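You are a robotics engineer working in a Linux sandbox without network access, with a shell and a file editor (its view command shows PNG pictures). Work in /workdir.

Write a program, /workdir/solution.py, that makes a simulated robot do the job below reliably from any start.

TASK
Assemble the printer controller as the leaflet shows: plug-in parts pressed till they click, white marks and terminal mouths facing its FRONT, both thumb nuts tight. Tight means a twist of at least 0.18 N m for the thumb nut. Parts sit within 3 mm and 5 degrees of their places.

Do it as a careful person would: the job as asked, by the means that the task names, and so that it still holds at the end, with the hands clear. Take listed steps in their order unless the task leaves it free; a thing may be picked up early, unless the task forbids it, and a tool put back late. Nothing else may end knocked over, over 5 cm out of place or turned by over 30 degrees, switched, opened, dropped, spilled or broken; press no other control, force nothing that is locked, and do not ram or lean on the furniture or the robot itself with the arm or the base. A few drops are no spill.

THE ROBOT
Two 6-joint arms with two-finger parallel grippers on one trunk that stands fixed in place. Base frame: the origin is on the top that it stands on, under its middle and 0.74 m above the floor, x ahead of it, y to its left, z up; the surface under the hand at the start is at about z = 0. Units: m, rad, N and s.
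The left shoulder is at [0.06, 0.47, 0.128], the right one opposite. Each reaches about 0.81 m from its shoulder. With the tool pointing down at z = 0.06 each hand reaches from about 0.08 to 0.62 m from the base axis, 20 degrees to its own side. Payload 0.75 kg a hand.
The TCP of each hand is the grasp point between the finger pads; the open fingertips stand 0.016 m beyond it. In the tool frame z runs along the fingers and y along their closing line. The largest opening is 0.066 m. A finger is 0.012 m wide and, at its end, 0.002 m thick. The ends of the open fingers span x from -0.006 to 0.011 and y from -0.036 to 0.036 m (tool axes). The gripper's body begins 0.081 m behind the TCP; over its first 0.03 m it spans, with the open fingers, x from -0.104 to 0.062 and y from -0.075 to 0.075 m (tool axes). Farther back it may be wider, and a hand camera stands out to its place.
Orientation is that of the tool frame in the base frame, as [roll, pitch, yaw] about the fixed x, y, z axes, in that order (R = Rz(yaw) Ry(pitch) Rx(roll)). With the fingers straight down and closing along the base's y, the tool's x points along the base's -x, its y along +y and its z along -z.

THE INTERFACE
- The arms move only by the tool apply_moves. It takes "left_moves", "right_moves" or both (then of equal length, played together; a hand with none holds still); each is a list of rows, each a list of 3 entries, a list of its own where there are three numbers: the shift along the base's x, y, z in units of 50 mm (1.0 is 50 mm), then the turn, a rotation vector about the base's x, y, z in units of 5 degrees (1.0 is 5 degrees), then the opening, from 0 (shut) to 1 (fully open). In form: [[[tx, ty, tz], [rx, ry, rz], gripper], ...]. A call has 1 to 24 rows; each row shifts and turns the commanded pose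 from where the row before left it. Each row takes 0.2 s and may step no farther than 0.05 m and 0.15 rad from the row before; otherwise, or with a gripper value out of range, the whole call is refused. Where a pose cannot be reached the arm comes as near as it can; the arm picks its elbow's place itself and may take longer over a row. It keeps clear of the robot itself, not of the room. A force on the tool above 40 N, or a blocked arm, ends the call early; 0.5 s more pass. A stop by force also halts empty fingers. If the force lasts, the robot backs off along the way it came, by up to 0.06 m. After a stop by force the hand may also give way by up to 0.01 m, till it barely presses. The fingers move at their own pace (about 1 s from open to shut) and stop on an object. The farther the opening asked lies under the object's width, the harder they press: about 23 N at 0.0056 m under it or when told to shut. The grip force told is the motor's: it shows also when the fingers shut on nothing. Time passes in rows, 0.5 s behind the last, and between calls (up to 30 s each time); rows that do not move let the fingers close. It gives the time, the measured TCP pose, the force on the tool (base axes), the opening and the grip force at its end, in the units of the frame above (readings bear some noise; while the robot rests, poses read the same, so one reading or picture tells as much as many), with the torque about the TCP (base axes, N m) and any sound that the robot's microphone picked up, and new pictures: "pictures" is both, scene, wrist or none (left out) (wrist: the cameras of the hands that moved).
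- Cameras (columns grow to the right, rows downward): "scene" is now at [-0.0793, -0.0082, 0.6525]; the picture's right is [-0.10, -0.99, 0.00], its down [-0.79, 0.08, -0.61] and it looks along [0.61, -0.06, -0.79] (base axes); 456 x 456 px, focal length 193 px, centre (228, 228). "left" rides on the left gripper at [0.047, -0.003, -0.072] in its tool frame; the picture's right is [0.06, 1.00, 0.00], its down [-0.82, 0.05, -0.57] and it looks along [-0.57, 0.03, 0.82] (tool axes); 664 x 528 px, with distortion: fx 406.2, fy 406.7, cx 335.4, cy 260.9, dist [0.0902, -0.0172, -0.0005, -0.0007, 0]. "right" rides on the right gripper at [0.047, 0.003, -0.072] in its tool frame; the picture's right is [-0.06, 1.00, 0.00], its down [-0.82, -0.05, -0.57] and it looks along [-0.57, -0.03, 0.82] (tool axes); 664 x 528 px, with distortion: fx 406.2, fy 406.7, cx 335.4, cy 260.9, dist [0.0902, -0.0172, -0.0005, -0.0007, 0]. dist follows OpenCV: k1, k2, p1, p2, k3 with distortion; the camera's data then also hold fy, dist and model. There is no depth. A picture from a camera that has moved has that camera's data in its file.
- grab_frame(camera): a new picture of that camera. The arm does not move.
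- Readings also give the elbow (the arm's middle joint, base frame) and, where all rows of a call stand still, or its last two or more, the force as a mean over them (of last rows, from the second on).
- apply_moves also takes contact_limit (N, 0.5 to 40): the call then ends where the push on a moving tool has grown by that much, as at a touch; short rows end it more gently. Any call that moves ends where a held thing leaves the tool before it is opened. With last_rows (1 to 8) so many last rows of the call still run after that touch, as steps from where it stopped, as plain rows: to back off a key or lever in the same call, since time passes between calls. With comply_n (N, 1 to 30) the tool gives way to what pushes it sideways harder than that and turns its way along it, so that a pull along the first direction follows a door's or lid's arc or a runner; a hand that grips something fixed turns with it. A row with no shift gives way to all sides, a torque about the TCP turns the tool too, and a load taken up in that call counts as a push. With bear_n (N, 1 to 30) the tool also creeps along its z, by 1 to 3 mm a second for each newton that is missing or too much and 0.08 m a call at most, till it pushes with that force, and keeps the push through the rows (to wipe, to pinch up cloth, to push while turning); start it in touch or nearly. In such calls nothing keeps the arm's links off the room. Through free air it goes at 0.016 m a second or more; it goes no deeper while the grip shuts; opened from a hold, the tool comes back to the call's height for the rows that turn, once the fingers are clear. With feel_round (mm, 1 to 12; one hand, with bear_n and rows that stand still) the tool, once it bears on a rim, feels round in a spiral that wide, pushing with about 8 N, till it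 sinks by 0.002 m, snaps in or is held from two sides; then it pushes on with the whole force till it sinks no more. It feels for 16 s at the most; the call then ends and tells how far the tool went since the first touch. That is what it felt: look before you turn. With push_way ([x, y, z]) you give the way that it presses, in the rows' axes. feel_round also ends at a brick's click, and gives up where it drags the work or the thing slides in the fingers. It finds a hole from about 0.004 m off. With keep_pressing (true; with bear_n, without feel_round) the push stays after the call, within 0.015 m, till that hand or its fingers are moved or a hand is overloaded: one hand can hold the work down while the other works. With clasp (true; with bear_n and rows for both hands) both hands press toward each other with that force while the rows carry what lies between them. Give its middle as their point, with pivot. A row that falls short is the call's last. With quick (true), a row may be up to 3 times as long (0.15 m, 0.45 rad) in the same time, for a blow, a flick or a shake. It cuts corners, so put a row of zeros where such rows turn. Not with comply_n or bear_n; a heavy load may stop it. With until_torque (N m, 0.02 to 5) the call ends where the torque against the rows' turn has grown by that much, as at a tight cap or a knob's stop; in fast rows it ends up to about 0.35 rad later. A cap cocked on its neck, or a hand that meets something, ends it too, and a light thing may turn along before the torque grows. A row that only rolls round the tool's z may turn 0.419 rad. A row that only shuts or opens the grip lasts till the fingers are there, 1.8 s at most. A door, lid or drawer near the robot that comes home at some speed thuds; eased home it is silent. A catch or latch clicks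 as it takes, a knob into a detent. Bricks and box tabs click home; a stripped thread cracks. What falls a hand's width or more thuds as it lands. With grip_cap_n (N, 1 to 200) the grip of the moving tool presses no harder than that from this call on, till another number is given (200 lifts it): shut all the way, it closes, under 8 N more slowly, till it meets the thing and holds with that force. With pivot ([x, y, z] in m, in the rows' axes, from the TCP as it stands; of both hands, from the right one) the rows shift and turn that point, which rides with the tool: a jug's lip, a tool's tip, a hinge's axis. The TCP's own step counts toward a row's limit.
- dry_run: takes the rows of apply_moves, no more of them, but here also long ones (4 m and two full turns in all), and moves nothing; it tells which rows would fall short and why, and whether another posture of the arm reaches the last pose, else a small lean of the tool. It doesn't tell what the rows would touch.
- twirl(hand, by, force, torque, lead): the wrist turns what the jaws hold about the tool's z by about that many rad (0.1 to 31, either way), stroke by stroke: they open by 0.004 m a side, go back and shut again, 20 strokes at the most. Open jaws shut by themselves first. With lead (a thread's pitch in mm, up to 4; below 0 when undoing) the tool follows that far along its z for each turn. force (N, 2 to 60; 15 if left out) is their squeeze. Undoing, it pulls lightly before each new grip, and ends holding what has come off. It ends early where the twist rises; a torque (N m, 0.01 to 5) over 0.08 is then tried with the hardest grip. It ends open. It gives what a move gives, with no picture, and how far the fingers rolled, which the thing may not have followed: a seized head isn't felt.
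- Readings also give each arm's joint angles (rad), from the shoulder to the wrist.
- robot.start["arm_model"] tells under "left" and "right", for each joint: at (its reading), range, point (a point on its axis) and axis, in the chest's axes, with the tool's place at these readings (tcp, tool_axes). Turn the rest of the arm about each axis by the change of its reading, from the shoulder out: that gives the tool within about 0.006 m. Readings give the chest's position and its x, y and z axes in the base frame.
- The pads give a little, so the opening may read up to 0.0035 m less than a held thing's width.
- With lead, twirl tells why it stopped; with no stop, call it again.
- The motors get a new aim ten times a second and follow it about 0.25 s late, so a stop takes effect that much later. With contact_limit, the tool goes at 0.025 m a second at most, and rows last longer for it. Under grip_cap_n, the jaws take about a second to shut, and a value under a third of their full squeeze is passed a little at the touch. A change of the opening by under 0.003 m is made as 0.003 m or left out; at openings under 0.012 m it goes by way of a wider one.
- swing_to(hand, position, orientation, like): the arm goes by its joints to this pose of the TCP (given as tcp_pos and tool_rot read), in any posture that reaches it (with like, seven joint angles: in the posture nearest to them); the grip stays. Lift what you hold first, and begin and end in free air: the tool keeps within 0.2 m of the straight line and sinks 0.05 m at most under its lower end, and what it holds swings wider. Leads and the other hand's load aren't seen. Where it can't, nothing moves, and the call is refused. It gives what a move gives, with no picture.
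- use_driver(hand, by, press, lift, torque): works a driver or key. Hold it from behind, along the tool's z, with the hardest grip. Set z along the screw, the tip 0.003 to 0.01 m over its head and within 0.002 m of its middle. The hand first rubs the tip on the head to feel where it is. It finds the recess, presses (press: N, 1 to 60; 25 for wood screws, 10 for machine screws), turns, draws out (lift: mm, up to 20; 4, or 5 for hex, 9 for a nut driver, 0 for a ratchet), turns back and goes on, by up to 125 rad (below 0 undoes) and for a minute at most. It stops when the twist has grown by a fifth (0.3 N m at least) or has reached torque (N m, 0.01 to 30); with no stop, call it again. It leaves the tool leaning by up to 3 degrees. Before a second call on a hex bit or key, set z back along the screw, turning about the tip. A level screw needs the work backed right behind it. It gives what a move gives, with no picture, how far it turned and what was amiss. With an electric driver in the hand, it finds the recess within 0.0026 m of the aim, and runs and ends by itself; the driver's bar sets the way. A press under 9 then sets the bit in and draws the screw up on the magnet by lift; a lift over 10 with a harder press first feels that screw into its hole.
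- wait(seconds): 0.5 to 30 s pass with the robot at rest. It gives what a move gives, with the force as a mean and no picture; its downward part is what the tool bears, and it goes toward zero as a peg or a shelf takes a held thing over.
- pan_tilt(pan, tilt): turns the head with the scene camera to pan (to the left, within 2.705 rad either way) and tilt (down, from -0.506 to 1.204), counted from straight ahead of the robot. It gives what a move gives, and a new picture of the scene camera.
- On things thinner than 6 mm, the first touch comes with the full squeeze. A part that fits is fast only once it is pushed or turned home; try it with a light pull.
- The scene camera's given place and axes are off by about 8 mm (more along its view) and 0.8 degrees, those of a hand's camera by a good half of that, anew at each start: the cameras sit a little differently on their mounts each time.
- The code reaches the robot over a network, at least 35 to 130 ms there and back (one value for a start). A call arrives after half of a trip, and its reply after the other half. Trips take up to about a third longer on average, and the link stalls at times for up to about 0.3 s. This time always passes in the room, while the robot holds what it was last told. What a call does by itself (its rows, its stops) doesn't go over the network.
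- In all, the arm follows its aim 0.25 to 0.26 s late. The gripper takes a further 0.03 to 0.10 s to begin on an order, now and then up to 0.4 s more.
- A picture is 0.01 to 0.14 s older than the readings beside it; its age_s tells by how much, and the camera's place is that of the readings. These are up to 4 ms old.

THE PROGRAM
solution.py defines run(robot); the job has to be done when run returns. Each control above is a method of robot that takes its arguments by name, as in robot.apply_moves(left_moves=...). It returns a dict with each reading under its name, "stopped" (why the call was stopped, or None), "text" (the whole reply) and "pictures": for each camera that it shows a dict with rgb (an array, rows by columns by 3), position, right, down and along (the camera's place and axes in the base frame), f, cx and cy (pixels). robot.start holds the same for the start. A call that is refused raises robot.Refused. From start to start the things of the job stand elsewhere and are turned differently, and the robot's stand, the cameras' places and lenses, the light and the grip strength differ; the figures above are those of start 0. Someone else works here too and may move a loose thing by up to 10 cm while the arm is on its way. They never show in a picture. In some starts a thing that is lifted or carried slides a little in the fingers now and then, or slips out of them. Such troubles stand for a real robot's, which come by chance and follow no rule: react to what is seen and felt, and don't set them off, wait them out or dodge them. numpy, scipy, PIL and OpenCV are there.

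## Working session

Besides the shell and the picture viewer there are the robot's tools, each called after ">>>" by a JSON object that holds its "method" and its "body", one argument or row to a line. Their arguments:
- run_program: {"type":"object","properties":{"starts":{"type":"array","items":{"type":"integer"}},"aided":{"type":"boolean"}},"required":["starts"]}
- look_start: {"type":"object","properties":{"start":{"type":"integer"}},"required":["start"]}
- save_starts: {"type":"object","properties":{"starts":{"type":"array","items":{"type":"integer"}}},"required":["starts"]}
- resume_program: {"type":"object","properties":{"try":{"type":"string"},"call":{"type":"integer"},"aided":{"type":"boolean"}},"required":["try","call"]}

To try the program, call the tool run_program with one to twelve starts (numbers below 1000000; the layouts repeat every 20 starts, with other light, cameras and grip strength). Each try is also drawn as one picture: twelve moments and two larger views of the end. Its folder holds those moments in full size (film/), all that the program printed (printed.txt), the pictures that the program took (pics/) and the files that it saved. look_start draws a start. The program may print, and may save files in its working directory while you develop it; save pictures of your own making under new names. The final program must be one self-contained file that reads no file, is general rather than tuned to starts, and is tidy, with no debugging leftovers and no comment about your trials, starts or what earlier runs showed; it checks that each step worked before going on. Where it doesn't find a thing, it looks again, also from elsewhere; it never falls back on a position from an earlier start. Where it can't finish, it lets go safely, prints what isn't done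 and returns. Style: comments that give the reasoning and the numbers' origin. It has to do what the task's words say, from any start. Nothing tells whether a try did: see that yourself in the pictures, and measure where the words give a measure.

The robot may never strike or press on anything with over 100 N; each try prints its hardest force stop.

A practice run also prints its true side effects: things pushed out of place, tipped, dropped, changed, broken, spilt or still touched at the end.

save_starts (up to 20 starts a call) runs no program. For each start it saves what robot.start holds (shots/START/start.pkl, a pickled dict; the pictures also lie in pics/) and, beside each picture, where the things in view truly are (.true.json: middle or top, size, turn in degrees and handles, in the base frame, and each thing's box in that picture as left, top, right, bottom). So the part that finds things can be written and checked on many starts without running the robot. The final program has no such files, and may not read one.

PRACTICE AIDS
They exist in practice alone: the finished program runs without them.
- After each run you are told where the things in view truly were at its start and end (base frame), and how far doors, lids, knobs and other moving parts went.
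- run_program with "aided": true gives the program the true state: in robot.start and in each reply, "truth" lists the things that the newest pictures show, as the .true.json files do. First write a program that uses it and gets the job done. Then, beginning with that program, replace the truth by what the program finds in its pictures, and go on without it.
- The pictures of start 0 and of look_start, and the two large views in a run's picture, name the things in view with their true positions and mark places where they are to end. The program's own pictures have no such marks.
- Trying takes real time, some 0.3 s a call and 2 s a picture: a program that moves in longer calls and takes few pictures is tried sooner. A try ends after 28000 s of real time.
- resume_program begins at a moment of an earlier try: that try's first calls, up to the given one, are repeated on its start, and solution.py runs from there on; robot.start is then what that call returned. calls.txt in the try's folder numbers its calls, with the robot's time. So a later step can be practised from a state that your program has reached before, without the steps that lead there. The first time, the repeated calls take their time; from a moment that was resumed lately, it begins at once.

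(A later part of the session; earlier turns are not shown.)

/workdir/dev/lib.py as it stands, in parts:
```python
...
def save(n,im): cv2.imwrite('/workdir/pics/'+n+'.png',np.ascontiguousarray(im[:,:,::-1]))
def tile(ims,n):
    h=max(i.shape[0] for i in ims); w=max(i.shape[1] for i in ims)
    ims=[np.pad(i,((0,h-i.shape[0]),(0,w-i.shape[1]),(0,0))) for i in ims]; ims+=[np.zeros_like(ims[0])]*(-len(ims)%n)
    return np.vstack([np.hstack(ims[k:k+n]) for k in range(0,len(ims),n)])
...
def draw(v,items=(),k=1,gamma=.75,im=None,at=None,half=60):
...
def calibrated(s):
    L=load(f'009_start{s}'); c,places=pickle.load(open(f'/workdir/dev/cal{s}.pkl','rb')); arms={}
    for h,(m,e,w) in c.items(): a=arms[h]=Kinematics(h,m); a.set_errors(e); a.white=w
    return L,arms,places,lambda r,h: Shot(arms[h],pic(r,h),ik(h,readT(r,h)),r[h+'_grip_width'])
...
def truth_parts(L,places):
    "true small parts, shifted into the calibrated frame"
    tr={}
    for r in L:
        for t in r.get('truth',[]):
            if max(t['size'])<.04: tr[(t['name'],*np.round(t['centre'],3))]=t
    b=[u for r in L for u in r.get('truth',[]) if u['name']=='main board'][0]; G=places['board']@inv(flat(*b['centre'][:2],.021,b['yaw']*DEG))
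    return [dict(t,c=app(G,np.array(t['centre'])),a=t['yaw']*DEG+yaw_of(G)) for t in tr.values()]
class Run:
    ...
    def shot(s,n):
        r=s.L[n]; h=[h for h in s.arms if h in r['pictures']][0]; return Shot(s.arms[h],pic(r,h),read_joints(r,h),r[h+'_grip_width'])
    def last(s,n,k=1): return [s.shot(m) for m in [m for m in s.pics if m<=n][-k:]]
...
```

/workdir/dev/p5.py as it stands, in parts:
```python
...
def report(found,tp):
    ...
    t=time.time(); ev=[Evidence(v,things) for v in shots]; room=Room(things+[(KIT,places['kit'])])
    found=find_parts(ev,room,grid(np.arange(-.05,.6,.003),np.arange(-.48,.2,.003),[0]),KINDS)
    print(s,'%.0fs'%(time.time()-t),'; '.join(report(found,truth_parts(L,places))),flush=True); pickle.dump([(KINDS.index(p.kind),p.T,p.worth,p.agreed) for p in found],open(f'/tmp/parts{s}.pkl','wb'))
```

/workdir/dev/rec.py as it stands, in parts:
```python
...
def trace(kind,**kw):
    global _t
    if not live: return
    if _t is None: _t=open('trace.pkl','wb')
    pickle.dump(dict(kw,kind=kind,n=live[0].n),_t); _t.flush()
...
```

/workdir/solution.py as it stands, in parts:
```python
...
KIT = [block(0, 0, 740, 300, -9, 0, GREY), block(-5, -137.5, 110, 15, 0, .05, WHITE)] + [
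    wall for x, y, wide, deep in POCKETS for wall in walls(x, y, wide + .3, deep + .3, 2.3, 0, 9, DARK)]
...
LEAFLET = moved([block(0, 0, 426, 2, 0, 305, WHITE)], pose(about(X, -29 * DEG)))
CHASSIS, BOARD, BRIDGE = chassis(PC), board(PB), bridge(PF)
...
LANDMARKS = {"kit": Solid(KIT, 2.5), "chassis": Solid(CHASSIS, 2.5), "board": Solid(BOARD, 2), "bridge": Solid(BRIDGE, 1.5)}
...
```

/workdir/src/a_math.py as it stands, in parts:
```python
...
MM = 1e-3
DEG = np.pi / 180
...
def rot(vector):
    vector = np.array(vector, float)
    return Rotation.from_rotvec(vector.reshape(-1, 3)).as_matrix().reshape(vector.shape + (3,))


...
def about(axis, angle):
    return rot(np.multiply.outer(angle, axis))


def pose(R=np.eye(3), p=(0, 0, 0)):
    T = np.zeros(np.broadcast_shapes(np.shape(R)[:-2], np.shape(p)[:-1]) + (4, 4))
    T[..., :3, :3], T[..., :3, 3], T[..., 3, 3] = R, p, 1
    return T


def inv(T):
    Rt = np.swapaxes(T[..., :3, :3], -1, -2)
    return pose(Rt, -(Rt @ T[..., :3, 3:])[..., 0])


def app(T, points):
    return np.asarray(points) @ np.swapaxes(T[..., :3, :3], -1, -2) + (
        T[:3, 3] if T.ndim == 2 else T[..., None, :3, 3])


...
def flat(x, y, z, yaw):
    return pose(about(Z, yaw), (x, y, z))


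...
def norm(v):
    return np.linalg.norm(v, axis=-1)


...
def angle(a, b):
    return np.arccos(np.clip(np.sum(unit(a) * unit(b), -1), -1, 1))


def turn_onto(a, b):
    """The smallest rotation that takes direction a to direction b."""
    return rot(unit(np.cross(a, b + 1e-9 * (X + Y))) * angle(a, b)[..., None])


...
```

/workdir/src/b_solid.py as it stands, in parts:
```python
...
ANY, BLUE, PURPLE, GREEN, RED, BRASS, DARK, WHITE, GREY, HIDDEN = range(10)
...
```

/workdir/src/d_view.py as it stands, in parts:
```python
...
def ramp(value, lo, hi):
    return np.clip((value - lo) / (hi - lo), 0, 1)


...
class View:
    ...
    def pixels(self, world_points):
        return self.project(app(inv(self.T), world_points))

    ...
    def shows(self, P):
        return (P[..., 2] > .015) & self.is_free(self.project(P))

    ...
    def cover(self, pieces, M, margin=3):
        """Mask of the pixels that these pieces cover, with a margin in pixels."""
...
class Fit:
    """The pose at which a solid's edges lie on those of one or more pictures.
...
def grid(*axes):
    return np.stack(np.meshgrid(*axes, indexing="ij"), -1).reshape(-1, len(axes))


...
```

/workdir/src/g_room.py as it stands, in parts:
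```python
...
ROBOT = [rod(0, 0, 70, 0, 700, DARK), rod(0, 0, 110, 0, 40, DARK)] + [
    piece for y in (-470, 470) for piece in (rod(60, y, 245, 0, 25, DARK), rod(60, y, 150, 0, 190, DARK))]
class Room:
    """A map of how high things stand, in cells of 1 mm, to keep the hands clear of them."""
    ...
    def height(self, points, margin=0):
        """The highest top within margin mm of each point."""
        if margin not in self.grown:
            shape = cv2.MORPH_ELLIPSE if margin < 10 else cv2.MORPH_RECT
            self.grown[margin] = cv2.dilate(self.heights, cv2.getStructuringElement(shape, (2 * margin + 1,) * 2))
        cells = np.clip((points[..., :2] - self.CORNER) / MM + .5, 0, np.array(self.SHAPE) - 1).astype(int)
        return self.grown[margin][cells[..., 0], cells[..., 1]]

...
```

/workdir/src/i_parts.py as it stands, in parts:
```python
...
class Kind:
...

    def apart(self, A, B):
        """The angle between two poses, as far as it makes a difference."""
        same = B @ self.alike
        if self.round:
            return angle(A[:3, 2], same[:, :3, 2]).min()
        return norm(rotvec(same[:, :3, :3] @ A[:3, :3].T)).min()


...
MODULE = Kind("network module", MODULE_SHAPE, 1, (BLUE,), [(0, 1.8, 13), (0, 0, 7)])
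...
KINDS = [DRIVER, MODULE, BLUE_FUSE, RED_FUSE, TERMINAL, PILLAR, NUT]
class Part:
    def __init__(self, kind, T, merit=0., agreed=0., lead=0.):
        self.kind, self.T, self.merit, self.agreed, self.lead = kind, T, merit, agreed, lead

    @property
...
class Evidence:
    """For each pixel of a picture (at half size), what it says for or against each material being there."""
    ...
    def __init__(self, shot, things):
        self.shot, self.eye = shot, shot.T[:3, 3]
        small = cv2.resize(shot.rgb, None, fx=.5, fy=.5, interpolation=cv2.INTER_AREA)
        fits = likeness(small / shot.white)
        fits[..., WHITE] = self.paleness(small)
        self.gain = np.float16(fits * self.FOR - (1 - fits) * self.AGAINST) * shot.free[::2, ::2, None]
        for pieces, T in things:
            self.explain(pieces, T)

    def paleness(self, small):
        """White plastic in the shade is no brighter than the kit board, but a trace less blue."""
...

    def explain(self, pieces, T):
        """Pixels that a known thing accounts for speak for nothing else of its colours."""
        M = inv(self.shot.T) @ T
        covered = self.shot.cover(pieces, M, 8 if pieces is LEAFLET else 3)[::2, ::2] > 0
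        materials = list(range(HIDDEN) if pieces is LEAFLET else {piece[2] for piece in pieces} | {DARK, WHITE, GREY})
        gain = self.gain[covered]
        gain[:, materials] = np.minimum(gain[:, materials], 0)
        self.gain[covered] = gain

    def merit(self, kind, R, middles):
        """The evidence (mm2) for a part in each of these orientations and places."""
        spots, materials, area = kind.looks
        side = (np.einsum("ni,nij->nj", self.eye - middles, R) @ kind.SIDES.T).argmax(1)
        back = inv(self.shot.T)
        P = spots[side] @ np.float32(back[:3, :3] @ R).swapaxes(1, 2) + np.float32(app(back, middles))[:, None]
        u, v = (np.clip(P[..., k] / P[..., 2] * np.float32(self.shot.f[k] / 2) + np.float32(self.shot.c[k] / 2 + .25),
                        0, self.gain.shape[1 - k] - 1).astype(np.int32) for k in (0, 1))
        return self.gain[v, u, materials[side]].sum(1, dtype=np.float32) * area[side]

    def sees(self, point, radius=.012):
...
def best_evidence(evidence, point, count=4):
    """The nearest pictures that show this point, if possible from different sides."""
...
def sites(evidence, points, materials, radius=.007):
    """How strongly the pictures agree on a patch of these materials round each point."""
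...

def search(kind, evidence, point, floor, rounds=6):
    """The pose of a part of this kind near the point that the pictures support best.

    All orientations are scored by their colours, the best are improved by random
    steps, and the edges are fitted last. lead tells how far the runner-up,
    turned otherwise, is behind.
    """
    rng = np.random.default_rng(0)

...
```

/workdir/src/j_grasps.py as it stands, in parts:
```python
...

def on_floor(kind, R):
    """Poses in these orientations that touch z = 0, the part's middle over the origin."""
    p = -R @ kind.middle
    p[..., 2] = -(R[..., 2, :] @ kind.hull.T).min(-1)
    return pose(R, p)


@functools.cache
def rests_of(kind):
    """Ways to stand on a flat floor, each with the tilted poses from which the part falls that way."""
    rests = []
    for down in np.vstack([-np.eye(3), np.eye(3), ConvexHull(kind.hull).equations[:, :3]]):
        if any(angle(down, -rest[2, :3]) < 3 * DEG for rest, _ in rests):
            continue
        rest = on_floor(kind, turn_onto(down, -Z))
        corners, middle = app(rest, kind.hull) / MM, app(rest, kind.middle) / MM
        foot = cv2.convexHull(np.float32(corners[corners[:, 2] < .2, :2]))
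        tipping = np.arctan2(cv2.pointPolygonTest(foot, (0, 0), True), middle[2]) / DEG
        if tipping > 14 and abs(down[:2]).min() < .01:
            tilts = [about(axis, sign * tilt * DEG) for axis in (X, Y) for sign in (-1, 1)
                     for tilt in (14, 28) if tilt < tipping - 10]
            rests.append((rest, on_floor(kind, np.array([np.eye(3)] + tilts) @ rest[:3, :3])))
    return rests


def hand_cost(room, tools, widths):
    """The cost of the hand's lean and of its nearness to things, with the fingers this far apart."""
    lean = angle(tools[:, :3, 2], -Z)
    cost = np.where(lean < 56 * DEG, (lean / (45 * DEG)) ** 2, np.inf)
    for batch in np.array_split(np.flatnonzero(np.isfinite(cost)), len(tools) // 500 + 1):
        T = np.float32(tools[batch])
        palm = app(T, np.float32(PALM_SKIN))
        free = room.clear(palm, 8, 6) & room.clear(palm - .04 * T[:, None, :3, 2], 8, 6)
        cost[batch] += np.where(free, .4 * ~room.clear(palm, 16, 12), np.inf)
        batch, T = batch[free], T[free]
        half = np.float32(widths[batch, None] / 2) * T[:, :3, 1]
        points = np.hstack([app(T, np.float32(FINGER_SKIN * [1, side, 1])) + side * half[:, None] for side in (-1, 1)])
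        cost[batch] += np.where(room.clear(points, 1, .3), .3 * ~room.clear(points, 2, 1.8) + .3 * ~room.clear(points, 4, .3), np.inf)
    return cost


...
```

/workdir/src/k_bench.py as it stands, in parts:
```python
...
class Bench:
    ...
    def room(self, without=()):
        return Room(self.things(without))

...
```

View /workdir/pics/a.png

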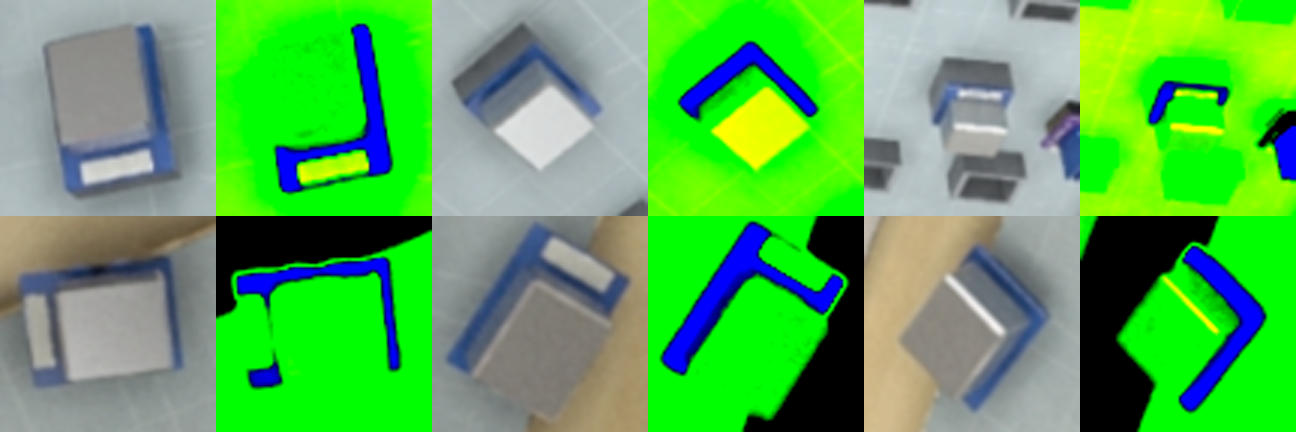

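```bash
cd /workdir && python - <<'E'
s=open('src/i_parts.py').read()
a=s.index('def search('); 
s=s[:a]+'''def search(kind, evidence, point, floor):
    """The pose of a part of this kind near the point that the pictures support best.

    Many poses are scored by their colours, the best are improved by random steps,
    and the edges are fitted last. This is done once with the part resting on one
    of its faces, as most do, and once with it tilted at will.
    """
    rng = np.random.default_rng(0)

    def lowest(R):
        return (R[:, 2] @ (kind.hull - kind.middle).T).min(1)

    def merit(R, middles):
        # A part neither sinks into the floor nor hovers above what stands round it.
        above = (middles[:, 2] + lowest(R) - floor[0]) / MM
        wrong = np.maximum(-1 - above, 0) + np.maximum(above - (floor[1] - floor[0]) / MM - 1, 0)
        return np.mean([e.merit(kind, R, middles) for e in evidence], 0) - 15 * wrong

    def climb(R, middles, axes):
        middles[:, 2] = np.clip(middles[:, 2], floor[0] - lowest(R), floor[1] - lowest(R))
        scores = merit(R, middles)
        for k, keep in enumerate((90, 60, 40, 24, 16, 12)):
            best = np.argsort(-scores)[:keep]
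            size = np.r_[0, np.ones(600 // keep)][:, None] * .75 ** k
            steps = rng.normal(size=(2, keep, len(size), 3)) * size
            R = (rot(steps[0] * axes * 9 * DEG) @ R[best, None]).reshape(-1, 3, 3)
            middles = (middles[best, None] + steps[1] * 2.5 * MM).reshape(-1, 3)
            scores = merit(R, middles)
            best = scores.reshape(keep, -1).argmax(1) + np.arange(keep) * len(size)
            R, middles, scores = R[best], middles[best], scores[best]
        poses = []
        for k in np.argsort(-scores)[:np.sum(scores >= scores.max() - .4 * abs(scores.max()))]:
            T = pose(R[k], middles[k] - R[k] @ kind.middle)
            if all(kind.apart(T, other) > 15 * DEG for other in poses):
                poses.append(T)
        return poses[:3]

    def fitted(T, resting):
        tilt = .01 if resting else .2
        fit = Fit(kind.solid, [e.shot for e in evidence], T, (5, 4, 3, 2), (.002, .002, .002, tilt, tilt, .2))
        colours = merit(fit.T[None, :3, :3], app(fit.T, kind.middle)[None])[0]
        # With two more ways to adapt, a tilted pose has to be clearly the better one.
        return Part(kind, fit.T, max(colours, 0) * (.4 + fit.agreed) * (1 if resting else .92), fit.agreed, resting)

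    R = np.array([about(Z, yaw * DEG) @ rest[:3, :3] for rest, _ in kind.rests for yaw in range(0, 360, 15)])
    around = point * [1, 1, 0] + grid(*[np.arange(-.014, .015, .0035)] * 2, [0])
    level = climb(np.repeat(R, len(around), 0), np.tile(around, (len(R), 1)), Z)
    starts = np.repeat([point, app(level[0], kind.middle)], 1 + 1000 // len(kind.attitudes), 0)
    middles = np.repeat(starts, len(kind.attitudes), 0)
    tilted = climb(np.tile(kind.attitudes, (len(starts), 1, 1)), middles + rng.normal(0, .002, middles.shape), 1)
    found = [fitted(T, True) for T in level] + [fitted(T, False) for T in tilted]
    best = max(found, key=lambda part: part.merit)
    # Little tells a part's front from its back, and a round part's ends from each other.
    twin = about(X if kind.round else Z, np.pi)
    found.append(fitted(best.T @ pose(twin, kind.middle - twin @ kind.middle), best.resting))
    best = max(found, key=lambda part: part.merit)
    rivals = [part.merit for part in found if kind.apart(part.T, best.T) > 40 * DEG]
    best.lead = 1 - max(rivals, default=0) / max(best.merit, 1)
    return best


def floor_under(room, point):
    """The lowest and the highest that a part near this point can rest on."""
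    near = room.height(point + grid(*[np.arange(-.018, .019, .002)] * 2, [0]))
    return near.min(), min(near.max(), near.min() + .035)


def find_parts(evidence, room, points):
    """The parts near these points, and the places that look like one but fit none.

    room holds what they may rest on. The colours are gone through from the plainest
    to the faintest. Each part found explains its pixels, lest they be taken for another.
    """
    found, hints = [], []
    points = points[room.height(points) < .035]
    ground = np.min([room.height(points + step) for step in grid([-.004, 0, .004], [-.004, 0, .004], [0])], 0)
    points = np.vstack([points + (ground + z)[:, None] * Z for z in (.005, .012, .019)])
    for colour in (GREEN, RED, BLUE, DARK, WHITE):
        kinds = [kind for kind in KINDS if kind.colours[0] == colour]
        materials = sorted({m for kind in kinds for m in kind.colours})
        strength, failed = sites(evidence, points, materials), 0
        while strength.max(initial=0) > .1 and failed < 5:
            point = points[strength.argmax()]
            near = norm((points - point)[:, :2]) < .012
            point = np.average(points[near], 0, strength[near] ** 4)
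            strength[near], chosen = 0, best_evidence(evidence, point)
            options = [search(kind, chosen, point, floor_under(room, point)) for kind in kinds if chosen]
            part = max(options, key=lambda part: part.merit, default=None)
            if not part or part.worth < .2 or part.agreed < .48 or any(norm(part.middle - other.middle) < .009 for other in found):
                failed += 1
                hints.append((colour, point))
                trace("rejected", point=point, part=part and (part.kind.name, part.worth, part.agreed))  #dev
                continue
            found.append(part)
            for e in evidence:
                e.explain(part.kind.pieces, part.T)
            near = (norm(points - part.middle) < .05) & (strength > 0)
            strength[near] = sites(evidence, points[near], materials)
    return found, hints
'''
s=s.replace('''    def __init__(self, kind, T, merit=0., agreed=0., lead=0.):
        self.kind, self.T, self.merit, self.agreed, self.lead = kind, T, merit, agreed, lead
''','''    """A loose part as it was last seen. lead tells how far behind the best pose turned otherwise was."""

    def __init__(self, kind, T, merit=0., agreed=0., resting=False):
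        self.kind, self.T, self.merit, self.agreed, self.resting, self.lead = kind, T, merit, agreed, resting, 1.
''')
s=s.replace('''    def apart(self, A, B):''','''    def on_floor(self, R):
        """Poses in these orientations that touch z = 0, the part's middle over the origin."""
        p = -R @ self.middle
        p[..., 2] = -(R[..., 2, :] @ self.hull.T).min(-1)
        return pose(R, p)

    @functools.cached_property
    def rests(self):
        """Ways to stand firmly on a flat floor, each with the tilted poses from which the part falls that way."""
        rests = []
        for down in np.vstack([-np.eye(3), np.eye(3), ConvexHull(self.hull).equations[:, :3]]):
            rest = self.on_floor(turn_onto(down, -Z))
            if any(angle(rest[2, :3], (other @ self.turns)[:, 2, :3]).min() < 10 * DEG for other, _ in rests):
                continue
            corners, middle = app(rest, self.hull) / MM, app(rest, self.middle) / MM
            foot = cv2.convexHull(np.float32(corners[corners[:, 2] < .2, :2]))
            tipping = np.arctan2(cv2.pointPolygonTest(foot, (0, 0), True), middle[2]) / DEG
            if tipping > (9 if self.round else 14) and abs(down[:2]).min() < .01:
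                tilts = [about(axis, sign * tilt * DEG) for axis in (X, Y) for sign in (-1, 1)
                         for tilt in (14, 28) if tilt < tipping - 10]
                rests.append((rest, self.on_floor(np.array([np.eye(3)] + tilts) @ rest[:3, :3])))
        return rests

    def apart(self, A, B):''')
a=s.index('    def explain('); b=s.index('    def merit(self, kind')
s=s[:a]+'''    def explain(self, pieces, T):
        """Pixels that a known thing accounts for speak for nothing else of its colours."""
        M = inv(self.shot.T) @ T
        if pieces is BOARD:
            # A terminal block that has fallen on the board is of a far stronger green.
            plate, pieces = self.shot.cover(pieces[:1], M)[::2, ::2] > 0, pieces[1:]
            if plate.any():
                keep = ramp(self.greenness[plate] / max(np.median(self.greenness[plate]), 10), 1.4, 1.8)
                self.gain[plate, GREEN] = np.minimum(self.gain[plate, GREEN], keep)
                self.gain[plate, DARK] = np.minimum(self.gain[plate, DARK], .6 - self.greenness[plate] / 20)
        colours = {piece[2] for piece in pieces}
        groups = [(pieces, range(HIDDEN) if pieces is LEAFLET else (DARK, WHITE, GREY, BRASS))] + [
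            ([piece for piece in pieces if piece[2] == colour], [colour]) for colour in colours if colour < BRASS]
        for group, materials in groups:
            covered = self.shot.cover(group, M, 8 if pieces is LEAFLET else 3)[::2, ::2] > 0
            for material in materials:
                self.gain[covered, material] = np.minimum(self.gain[covered, material], 0)

'''+s[b:]
s=s.replace('''        fits[..., WHITE] = self.paleness(small)
''','''        fits[..., WHITE] = self.paleness(small)
        self.greenness = np.float16(small @ [-.5, 1, -.5])
''')
s=s.replace("groups = [(pieces, range(HIDDEN) if pieces is LEAFLET else (DARK, WHITE, GREY, BRASS))] + [\n            ([piece for piece in pieces if piece[2] == colour], [colour]) for colour in colours if colour < BRASS]",
"groups = [(pieces, range(HIDDEN) if pieces is LEAFLET else (DARK, WHITE, GREY, BRASS))] + [\n            ([piece for piece in pieces if piece[2] in alike], alike)\n            for alike in ((BLUE, PURPLE), (GREEN,), (RED,)) if colours.intersection(alike)]")
open('src/i_parts.py','w').write(s)
s=open('src/j_grasps.py').read()
a=s.index('def on_floor'); b=s.index('def hand_cost')
s=s[:a]+s[b:]
s=s.replace('rests_of(kind)','kind.rests')
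open('src/j_grasps.py','w').write(s)
E
cd dev; sed -i 's/found=find_parts(ev,room,grid(np.arange(-.05,.6,.003),np.arange(-.48,.2,.003),\[0\]),KINDS)/found=find_parts(ev,room,grid(np.arange(-.05,.6,.003),np.arange(-.48,.2,.003),[0]))[0]/' p5.py
python - <<'E'
from lib import *
for k in KINDS: print(k.name,[(np.round(r[2,:3],2).tolist(),len(t)) for r,t in k.rests])
E
(python p5.py survey 2 6 8 10 > /tmp/o1 2>&1 &  python p5.py survey 13 16 18 19 > /tmp/o2 2>&1; wait); cat /tmp/o1 /tmp/o2
```

```text
motor driver [([0.0, 0.0, 1.0], 9), ([-0.0, -0.0, -1.0], 5), ([0.0, 0.89, -0.46], 5), ([0.96, 0.0, -0.27], 5), ([-0.96, 0.0, -0.27], 5), ([0.0, -0.96, -0.28], 5)]
network module [([0.0, 0.0, 1.0], 9), ([-0.0, -0.0, -1.0], 9), ([-0.97, 0.0, -0.23], 1), ([0.97, 0.0, -0.23], 1), ([0.0, -0.96, -0.27], 1)]
blue fuse [([1.0, 0.0, 0.0], 9), ([0.0, 1.0, 0.0], 1), ([-0.0, -0.0, -1.0], 1)]
red fuse [([1.0, 0.0, 0.0], 9), ([0.0, 1.0, 0.0], 1), ([-0.0, -0.0, -1.0], 1)]
terminal block [([1.0, 0.0, 0.0], 5), ([0.0, 1.0, 0.0], 5), ([0.0, 0.0, 1.0], 1), ([-1.0, 0.0, 0.0], 5), ([0.0, -1.0, 0.0], 5)]
pillar [([0.0, 0.0, 1.0], 1)]
thumb nut [([0.0, 0.0, 1.0], 9), ([-0.0, -0.0, -1.0], 9)]
2 13s pil w1.20 a0.86 l1.00; pil w0.75 a0.84 l1.00; mot w0.69 a0.79 l0.38; mot w0.83 a0.79 l0.23; mot w1.01 a0.79 l0.57; BAD mot w0.89 a0.73 l0.30 d3.5 tilt 0/0 dy1; mot w0.28 a0.52 l0.18; BAD net w0.21 a0.55 l1.00 d6.9 tilt 12/0 dy-92; red w1.02 a0.84 l0.29; ter w1.13 a0.79 l0.32; BAD ter w1.07 a0.89 l0.17 d5.0 tilt 90/90 dy0; ter w1.00 a0.71 l0.28; ter w1.04 a0.68 l0.26; thu w0.91 a0.79 l0.20; blu w0.78 a0.69 l0.32; thu w0.93 a0.75 l0.27
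6 18s pil w0.69 a0.72 l1.00; pil w0.75 a0.82 l1.00; mot w0.75 a0.67 l0.28; mot w0.81 a0.72 l0.23; MISSED motor driver [ 0.52 -0.26  0.01] tilt 105; mot w1.03 a0.78 l0.49; mot w0.74 a0.78 l0.48; MISSED network module [ 0.48 -0.09  0.02] tilt 0; red w0.80 a0.87 l1.00; blu w1.07 a0.90 l0.39; ter w1.12 a0.81 l0.23; ter w1.11 a0.75 l0.34; ter w1.32 a0.89 l0.44; MISSED thumb nut [ 0.46 -0.24  0.02] tilt 0; BAD ter w0.83 a0.70 l0.12 d1.1 tilt 176/180 dy-177; MISSED thumb nut [ 0.44 -0.32  0.02] tilt 0; EXTRA terminal block [0.33 0.18 0.02] w0.55 a0.51
8 19s pil w0.77 a0.68 l1.00; pil w0.72 a0.82 l1.00; mot w0.89 a0.78 l0.27; mot w0.57 a0.69 l0.15; mot w0.83 a0.73 l0.32; mot w0.78 a0.70 l0.63; MISSED motor driver [ 0.52 -0.22  0.01] tilt 105; net w0.50 a0.70 l0.48; BAD red w0.54 a0.68 l1.00 d2.6 tilt 96/90 dy-48; blu w0.64 a0.70 l0.56; ter w0.68 a0.77 l0.12; ter w1.29 a0.80 l0.30; ter w1.01 a0.69 l0.16; BAD ter w1.01 a0.75 l0.28 d4.0 tilt 90/90 dy0; thu w0.88 a0.81 l0.21; EXTRA terminal block [0.26 0.22 0.03] w0.42 a0.50; EXTRA thumb nut [ 0.44 -0.27  0.02] w0.74 a0.70
10 14s pil w0.27 a0.81 l0.62; MISSED bridge pillar [ 0.29 -0.19  0.03] tilt 0; mot w0.67 a0.84 l0.49; mot w0.65 a0.70 l0.26; mot w0.68 a0.68 l0.54; mot w0.56 a0.73 l0.40; mot w0.84 a0.74 l0.25; net w0.28 a0.68 l1.00; blu w1.14 a0.82 l0.37; ter w1.23 a0.86 l0.37; ter w1.30 a0.90 l0.40; ter w1.05 a0.75 l0.44; ter w1.06 a0.73 l0.27; thu w0.90 a0.71 l0.22; red w0.49 a0.70 l0.39; thu w0.69 a0.68 l0.17; EXTRA pillar [ 0.29 -0.18  0.02] w0.41 a0.70
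13 13s MISSED bridge pillar [ 0.39 -0.15  0.03] tilt 0; MISSED bridge pillar [ 0.4  -0.2   0.03] tilt 0; mot w0.67 a0.72 l0.29; mot w0.78 a0.79 l0.35; mot w0.69 a0.77 l0.72; mot w0.86 a0.83 l0.40; mot w0.57 a0.70 l0.26; MISSED network module [ 0.28 -0.17  0.02] tilt 9; red w0.98 a0.84 l1.00; blu w1.08 a0.90 l0.31; ter w1.18 a0.82 l0.22; ter w1.26 a0.81 l0.33; ter w1.04 a0.72 l0.32; ter w1.08 a0.77 l0.39; MISSED motor driver [ 0.29 -0.34  0.02] tilt 0; EXTRA thumb nut [ 0.39 -0.32  0.02] w0.80 a0.76; EXTRA thumb nut [ 0.39 -0.26  0.02] w0.88 a0.81
16 15s pil w0.93 a0.83 l1.00; pil w0.42 a0.69 l0.69; mot w0.87 a0.76 l0.30; mot w0.59 a0.80 l0.62; mot w0.78 a0.79 l0.54; BAD mot w0.21 a0.57 l0.41 d1.7 tilt 70/60 dy-1; mot w0.69 a0.72 l0.24; net w0.38 a0.76 l1.00; red w0.95 a0.86 l1.00; ter w0.96 a0.61 l0.28; ter w1.17 a0.87 l0.35; ter w1.30 a0.86 l0.31; ter w0.70 a0.76 l0.09; thu w0.89 a0.74 l0.24; blu w0.48 a0.79 l0.43; BAD thu w0.20 a0.57 l0.19 d5.2 tilt 89/90 dy0
18 15s pil w1.05 a0.80 l1.00; mot w0.89 a0.83 l0.25; mot w0.84 a0.78 l0.36; mot w0.87 a0.78 l0.69; MISSED motor driver [ 0.52 -0.26  0.01] tilt 60; MISSED network module [ 0.31 -0.17  0.02] tilt 0; red w1.01 a0.85 l1.00; blu w1.01 a0.78 l1.00; BAD ter w0.94 a0.72 l0.29 d0.8 tilt 97/90 dy3; ter w0.90 a0.59 l0.15; thu w0.87 a0.72 l0.23; thu w0.50 a0.72 l0.48; pil w0.89 a0.82 l1.00; mot w0.77 a0.77 l0.48; ter w0.96 a0.61 l0.29; ter w0.86 a0.63 l0.18; EXTRA blue fuse [ 0.52 -0.26  0.01] w0.42 a0.58
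19 15s MISSED bridge pillar [ 0.31 -0.13  0.03] tilt 0; pil w0.97 a0.77 l1.00; mot w0.68 a0.63 l0.23; mot w0.33 a0.77 l0.41; mot w0.44 a0.70 l0.27; mot w0.87 a0.69 l0.41; mot w0.51 a0.63 l0.36; net w0.41 a0.70 l0.62; ter w1.08 a0.83 l0.22; ter w1.23 a0.79 l0.33; ter w1.05 a0.76 l0.48; BAD ter w0.64 a0.68 l0.07 d2.7 tilt 166/180 dy-1; thu w0.81 a0.69 l0.24; thu w0.98 a0.79 l0.30; blu w0.26 a0.81 l0.20; red w0.61 a0.79 l0.38
```

```bash
cd /workdir && python - <<'E'
s=open('src/i_parts.py').read()
a=s.index('    @functools.cached_property\n    def rests'); b=s.index('    def apart(')
s=s[:a]+'''    @functools.cached_property
    def rests(self):
        """The ways to stand on a flat floor, each with the tilt (rad) that the part falls back from."""
        rests = []
        for down in np.vstack([-np.eye(3), np.eye(3), ConvexHull(self.hull).equations[:, :3]]):
            rest = self.on_floor(turn_onto(down, -Z))
            corners, middle = app(rest, self.hull) / MM, app(rest, self.middle) / MM
            foot = cv2.convexHull(np.float32(corners[corners[:, 2] < .2, :2]))
            tipping = np.arctan2(cv2.pointPolygonTest(foot, (0, 0), True), middle[2])
            known = any(angle(rest[2, :3], (other @ self.turns)[:, 2, :3]).min() < 10 * DEG for other, _ in rests)
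            if tipping > 9 * DEG and not known and (self.round or abs(down[:2]).min() < .01):
                rests.append((rest, tipping))
        return rests

'''+s[b:]
open('src/i_parts.py','w').write(s)
s=open('src/j_grasps.py').read()
s=s.replace('''    for rest, releases in kind.rests:
''','''    for rest, tipping in kind.rests:
        if tipping < 14 * DEG:
            continue
        tilts = [about(axis, sign * tilt * DEG) for axis in (X, Y) for sign in (-1, 1) for tilt in (14, 28) if (tilt + 10) * DEG < tipping]
        releases = kind.on_floor(np.array([np.eye(3)] + tilts) @ rest[:3, :3])
''')
open('src/j_grasps.py','w').write(s)
E
cd dev; cat > p6.py <<'E'
"close-up finder against the truth"
from lib import *
from p5 import report
for s in map(int,sys.argv[1:]):
    L,arms,places,mk=calibrated(s); shots=[mk(r,'right') for r in L if r['tag']=='close' and 'right' in r['pictures']]
    things=[(KIT[1:],places['kit']),(ROBOT,np.eye(4)),(LEAFLET,places['kit']@pose(p=[0,.187,-.009]))]+[(LANDMARKS[n].pieces,T) for n,T in places.items() if n!='kit']
    room=Room(things+[(KIT,places['kit'])]); out=[]; t0=time.time()
    for t in truth_parts(L,places):
        v=sorted([x for x in shots if x.shows(app(inv(x.T),t['c']+.012*np.array([X,-X,Y,-Y]))).all()],key=lambda x:norm(x.T[:3,3]-t['c']))[:3]
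        if len(v)<2 or norm(v[0].T[:3,3]-t['c'])>.18: continue
        p=grid(*[np.arange(-.02,.02,.003)]*2,[0])+t['c']*[1,1,0]
        f=find_parts([Evidence(x,things) for x in v],room,p)[0]; out+=report(f,[t])
    print(s,'%.0fs'%(time.time()-t0),'; '.join(out),flush=True)
E
python - <<'E'
from lib import *
for k in KINDS: print(k.name,[(np.round(r[2,:3],2).tolist(),round(t/DEG)) for r,t in k.rests])
E
(python p6.py 2 6 8 10 > /tmp/o1 2>&1 &  python p6.py 13 16 18 19 > /tmp/o2 2>&1; wait); cat /tmp/o1 /tmp/o2
```

```text
motor driver [([0.0, 0.0, 1.0], 40), ([-0.0, -0.0, -1.0], 30), ([0.0, 0.89, -0.46], 32), ([0.96, 0.0, -0.27], 28), ([-0.96, 0.0, -0.27], 28), ([0.0, -0.96, -0.28], 27)]
network module [([0.0, 0.0, 1.0], 43), ([-0.0, -0.0, -1.0], 43), ([0.0, 0.83, -0.56], 13), ([-0.89, 0.0, 0.45], 13), ([-0.97, 0.0, -0.23], 18), ([0.89, 0.0, 0.45], 13), ([0.97, 0.0, -0.23], 18), ([0.0, -0.96, -0.27], 19)]
blue fuse [([1.0, 0.0, 0.0], 47), ([0.0, 1.0, 0.0], 16), ([-0.0, -0.0, -1.0], 16)]
red fuse [([1.0, 0.0, 0.0], 47), ([0.0, 1.0, 0.0], 16), ([-0.0, -0.0, -1.0], 16)]
terminal block [([1.0, 0.0, 0.0], 25), ([0.0, 1.0, 0.0], 33), ([0.0, 0.0, 1.0], 19), ([-1.0, 0.0, 0.0], 25), ([0.0, -1.0, 0.0], 33), ([-0.0, -0.0, -1.0], 13)]
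pillar [([0.0, 0.0, 1.0], 22), ([-0.98, 0.2, 0.0], 11)]
thumb nut [([0.0, 0.0, 1.0], 42), ([-0.0, -0.0, -1.0], 59), ([0.98, 0.2, -0.0], 11)]
2 12s pil w0.69 a0.91 l1.00; pil w0.61 a0.91 l1.00; mot w0.66 a0.73 l0.46; mot w0.92 a0.84 l0.57; mot w0.92 a0.85 l0.58; BAD mot w0.94 a0.78 l0.62 d4.0 tilt 0/0 dy0; BAD mot w0.43 a0.57 l0.00 d3.6 tilt 105/105 dy0; net w0.28 a0.79 l0.84; red w1.19 a0.84 l0.36; ter w1.14 a0.85 l0.35; BAD ter w1.13 a0.70 l0.35 d3.8 tilt 90/90 dy0; ter w1.24 a0.81 l0.33; ter w1.11 a0.78 l0.29; thu w0.84 a0.79 l0.22; blu w1.05 a0.74 l0.37; BAD thu w0.92 a0.76 l0.16 d3.7 tilt 0/0 dy0
6 12s pil w0.39 a0.61 l1.00; mot w0.78 a0.72 l0.48; mot w0.78 a0.82 l0.61; mot w0.88 a0.83 l0.20; EXTRA thumb nut [ 0.44 -0.32  0.02] w0.59 a0.51; mot w0.81 a0.67 l0.35; net w0.44 a0.76 l0.98; red w0.74 a0.74 l0.50; blu w0.65 a0.53 l0.18; ter w0.79 a0.58 l0.17; ter w1.11 a0.69 l0.36; ter w1.12 a0.71 l0.38; thu w0.97 a0.70 l0.10; ter w0.68 a0.64 l0.07; thu w0.94 a0.75 l0.28
8 11s pil w0.53 a0.87 l1.00; pil w0.83 a0.89 l1.00; mot w1.01 a0.85 l0.53; mot w1.02 a0.84 l0.67; mot w1.02 a0.86 l0.73; mot w0.79 a0.77 l0.43; net w0.41 a0.71 l0.88; red w0.98 a0.72 l0.49; blu w0.79 a0.72 l1.00; BAD ter w0.88 a0.70 l0.32 d2.1 tilt 102/90 dy0; ter w1.06 a0.62 l0.38; ter w1.03 a0.68 l0.32; ter w0.96 a0.60 l0.21; thu w0.69 a0.72 l0.22
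10 11s pil w0.50 a0.75 l1.00; mot w0.47 a0.59 l0.29; mot w0.97 a0.83 l0.47; mot w1.05 a0.86 l0.48; BAD mot w0.91 a0.72 l0.41 d1.8 tilt 0/9 dy0; mot w0.80 a0.77 l0.29; net w0.71 a0.79 l0.72; blu w1.16 a0.82 l0.46; ter w1.01 a0.70 l0.34; ter w1.36 a0.83 l0.23; ter w1.17 a0.70 l0.37; BAD ter w1.12 a0.73 l0.38 d2.0 tilt 96/90 dy-1; thu w1.00 a0.72 l0.32; red w1.09 a0.81 l0.36; thu w0.78 a0.68 l0.24
13 15s pil w0.42 a0.78 l1.00; EXTRA motor driver [ 0.36 -0.16  0.02] w0.86 a0.78; EXTRA motor driver [ 0.42 -0.16  0.02] w0.71 a0.73; pil w0.57 a0.68 l1.00; mot w0.80 a0.74 l0.65; mot w0.89 a0.77 l0.51; MISSED motor driver [ 0.28 -0.31  0.02] tilt 0; EXTRA motor driver [ 0.29 -0.34  0.02] w1.14 a0.89; mot w0.83 a0.75 l0.54; mot w0.80 a0.81 l0.43; net w0.42 a0.82 l1.00; red w0.84 a0.79 l1.00; blu w1.11 a0.81 l0.35; ter w1.21 a0.78 l0.18; ter w1.17 a0.69 l0.37; ter w1.17 a0.77 l0.36; ter w1.15 a0.79 l0.42; mot w0.27 a0.65 l1.00
16 11s pil w0.55 a0.73 l1.00; pil w0.81 a0.72 l1.00; mot w0.91 a0.84 l0.70; mot w0.65 a0.70 l0.50; mot w0.96 a0.74 l0.35; mot w0.30 a0.55 l0.02; mot w0.94 a0.74 l0.28; net w0.47 a0.68 l0.97; red w0.86 a0.65 l1.00; ter w1.04 a0.66 l0.32; ter w1.02 a0.68 l0.27; ter w1.03 a0.64 l0.38; BAD ter w0.49 a0.55 l0.02 d2.5 tilt 179/180 dy178; thu w0.36 a0.65 l0.24; blu w0.25 a0.58 l0.29; thu w0.31 a0.53 l0.43
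18 13s pil w0.46 a0.70 l1.00; mot w0.58 a0.65 l0.72; mot w0.89 a0.81 l0.32; mot w0.69 a0.73 l0.45; mot w0.35 a0.77 l0.19; MISSED network module [ 0.31 -0.17  0.02] tilt 0; EXTRA motor driver [ 0.32 -0.2   0.02] w0.65 a0.61; red w1.05 a0.76 l1.00; blu w1.09 a0.85 l0.46; ter w1.03 a0.72 l0.31; ter w1.12 a0.77 l0.48; thu w0.43 a0.66 l0.11; thu w0.88 a0.78 l0.42; pil w0.51 a0.67 l1.00; mot w0.93 a0.78 l0.50; ter w1.19 a0.73 l0.31; ter w1.25 a0.77 l0.39
19 13s pil w0.47 a0.74 l1.00; pil w0.58 a0.57 l1.00; mot w0.69 a0.64 l0.57; mot w0.82 a0.81 l0.42; EXTRA blue fuse [ 0.28 -0.21  0.01] w0.83 a0.78; mot w0.72 a0.74 l0.23; mot w0.76 a0.54 l0.64; mot w0.54 a0.67 l0.37; net w0.51 a0.66 l0.52; ter w1.18 a0.75 l0.32; ter w0.99 a0.58 l0.30; ter w1.22 a0.81 l0.37; BAD ter w0.63 a0.68 l0.00 d1.4 tilt 179/180 dy178; thu w0.47 a0.64 l0.21; thu w0.89 a0.70 l0.26; blu w0.85 a0.78 l0.37; EXTRA motor driver [ 0.31 -0.2   0.02] w0.72 a0.60; red w0.53 a0.63 l0.67
```

```bash
cd /workdir/dev; cat > p7.py <<'E'
from lib import *
ims=[]
for s in (2,18,13):
    L,arms,places,mk=calibrated(s); shots=[mk(r,'right') for r in L if r['tag']=='close' and 'right' in r['pictures']]
    things=[(KIT[1:],places['kit']),(ROBOT,np.eye(4))]; t=[t for t in truth_parts(L,places) if t['name']=='network module'][0]
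    v=sorted([x for x in shots if x.shows(app(inv(x.T),t['c']+.012*np.array([X,-X,Y,-Y]))).all()],key=lambda x:norm(x.T[:3,3]-t['c']))[:3]
    T=flat(*t['c'],t['a'])@pose(p=-MODULE.middle); f=Fit(MODULE.solid,v,T,(10,8,6,4,3,2)); print(s,f.agreed,f.T[2,3],t['tilt'])
    for x in v:
        e=Evidence(x,things); R=f.T[:3,:3]; m=app(f.T,MODULE.middle); sp,ma,ar=MODULE.looks; k=((e.eye-m)@R@MODULE.SIDES.T).argmax()
        px=(x.pixels(sp[k]@R.T+m)/2+.25).astype(int); g=e.gain[px[:,1],px[:,0],ma[k]]
        print({int(a):(int((ma[k]==a).sum()),round(float(g[ma[k]==a].mean()),2)) for a in set(ma[k])})
        ims.append(draw(x,[(MODULE.solid,f.T)],2,at=m,half=64))
save('a',tile(ims,5))
E
python p7.py
```

```text
2 0.7882079131109387 0.012659353832307891 0
{8: (47, 0.06), 1: (26, 0.16), 7: (7, -0.07)}
{8: (51, 0.05), 1: (21, 0.3), 7: (8, -0.06)}
{8: (51, 0.03), 1: (21, 0.5), 7: (8, -0.12)}
18 0.6495119787045253 0.013361384508678973 0
{8: (56, -0.01), 1: (22, -0.09), 6: (2, -0.2)}
{8: (51, 0.05), 1: (21, 0.62), 7: (8, -0.06)}
{8: (47, 0.06), 1: (26, 0.23), 7: (7, -0.14)}
13 0.8372469635627531 0.0111797123247675 9
{8: (47, 0.08), 1: (26, 0.23), 7: (7, 0.31)}
{8: (51, 0.04), 1: (21, 0.27), 7: (8, 0.47)}
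{8: (51, 0.02), 1: (22, 0.37), 7: (7, 0.39)}
```

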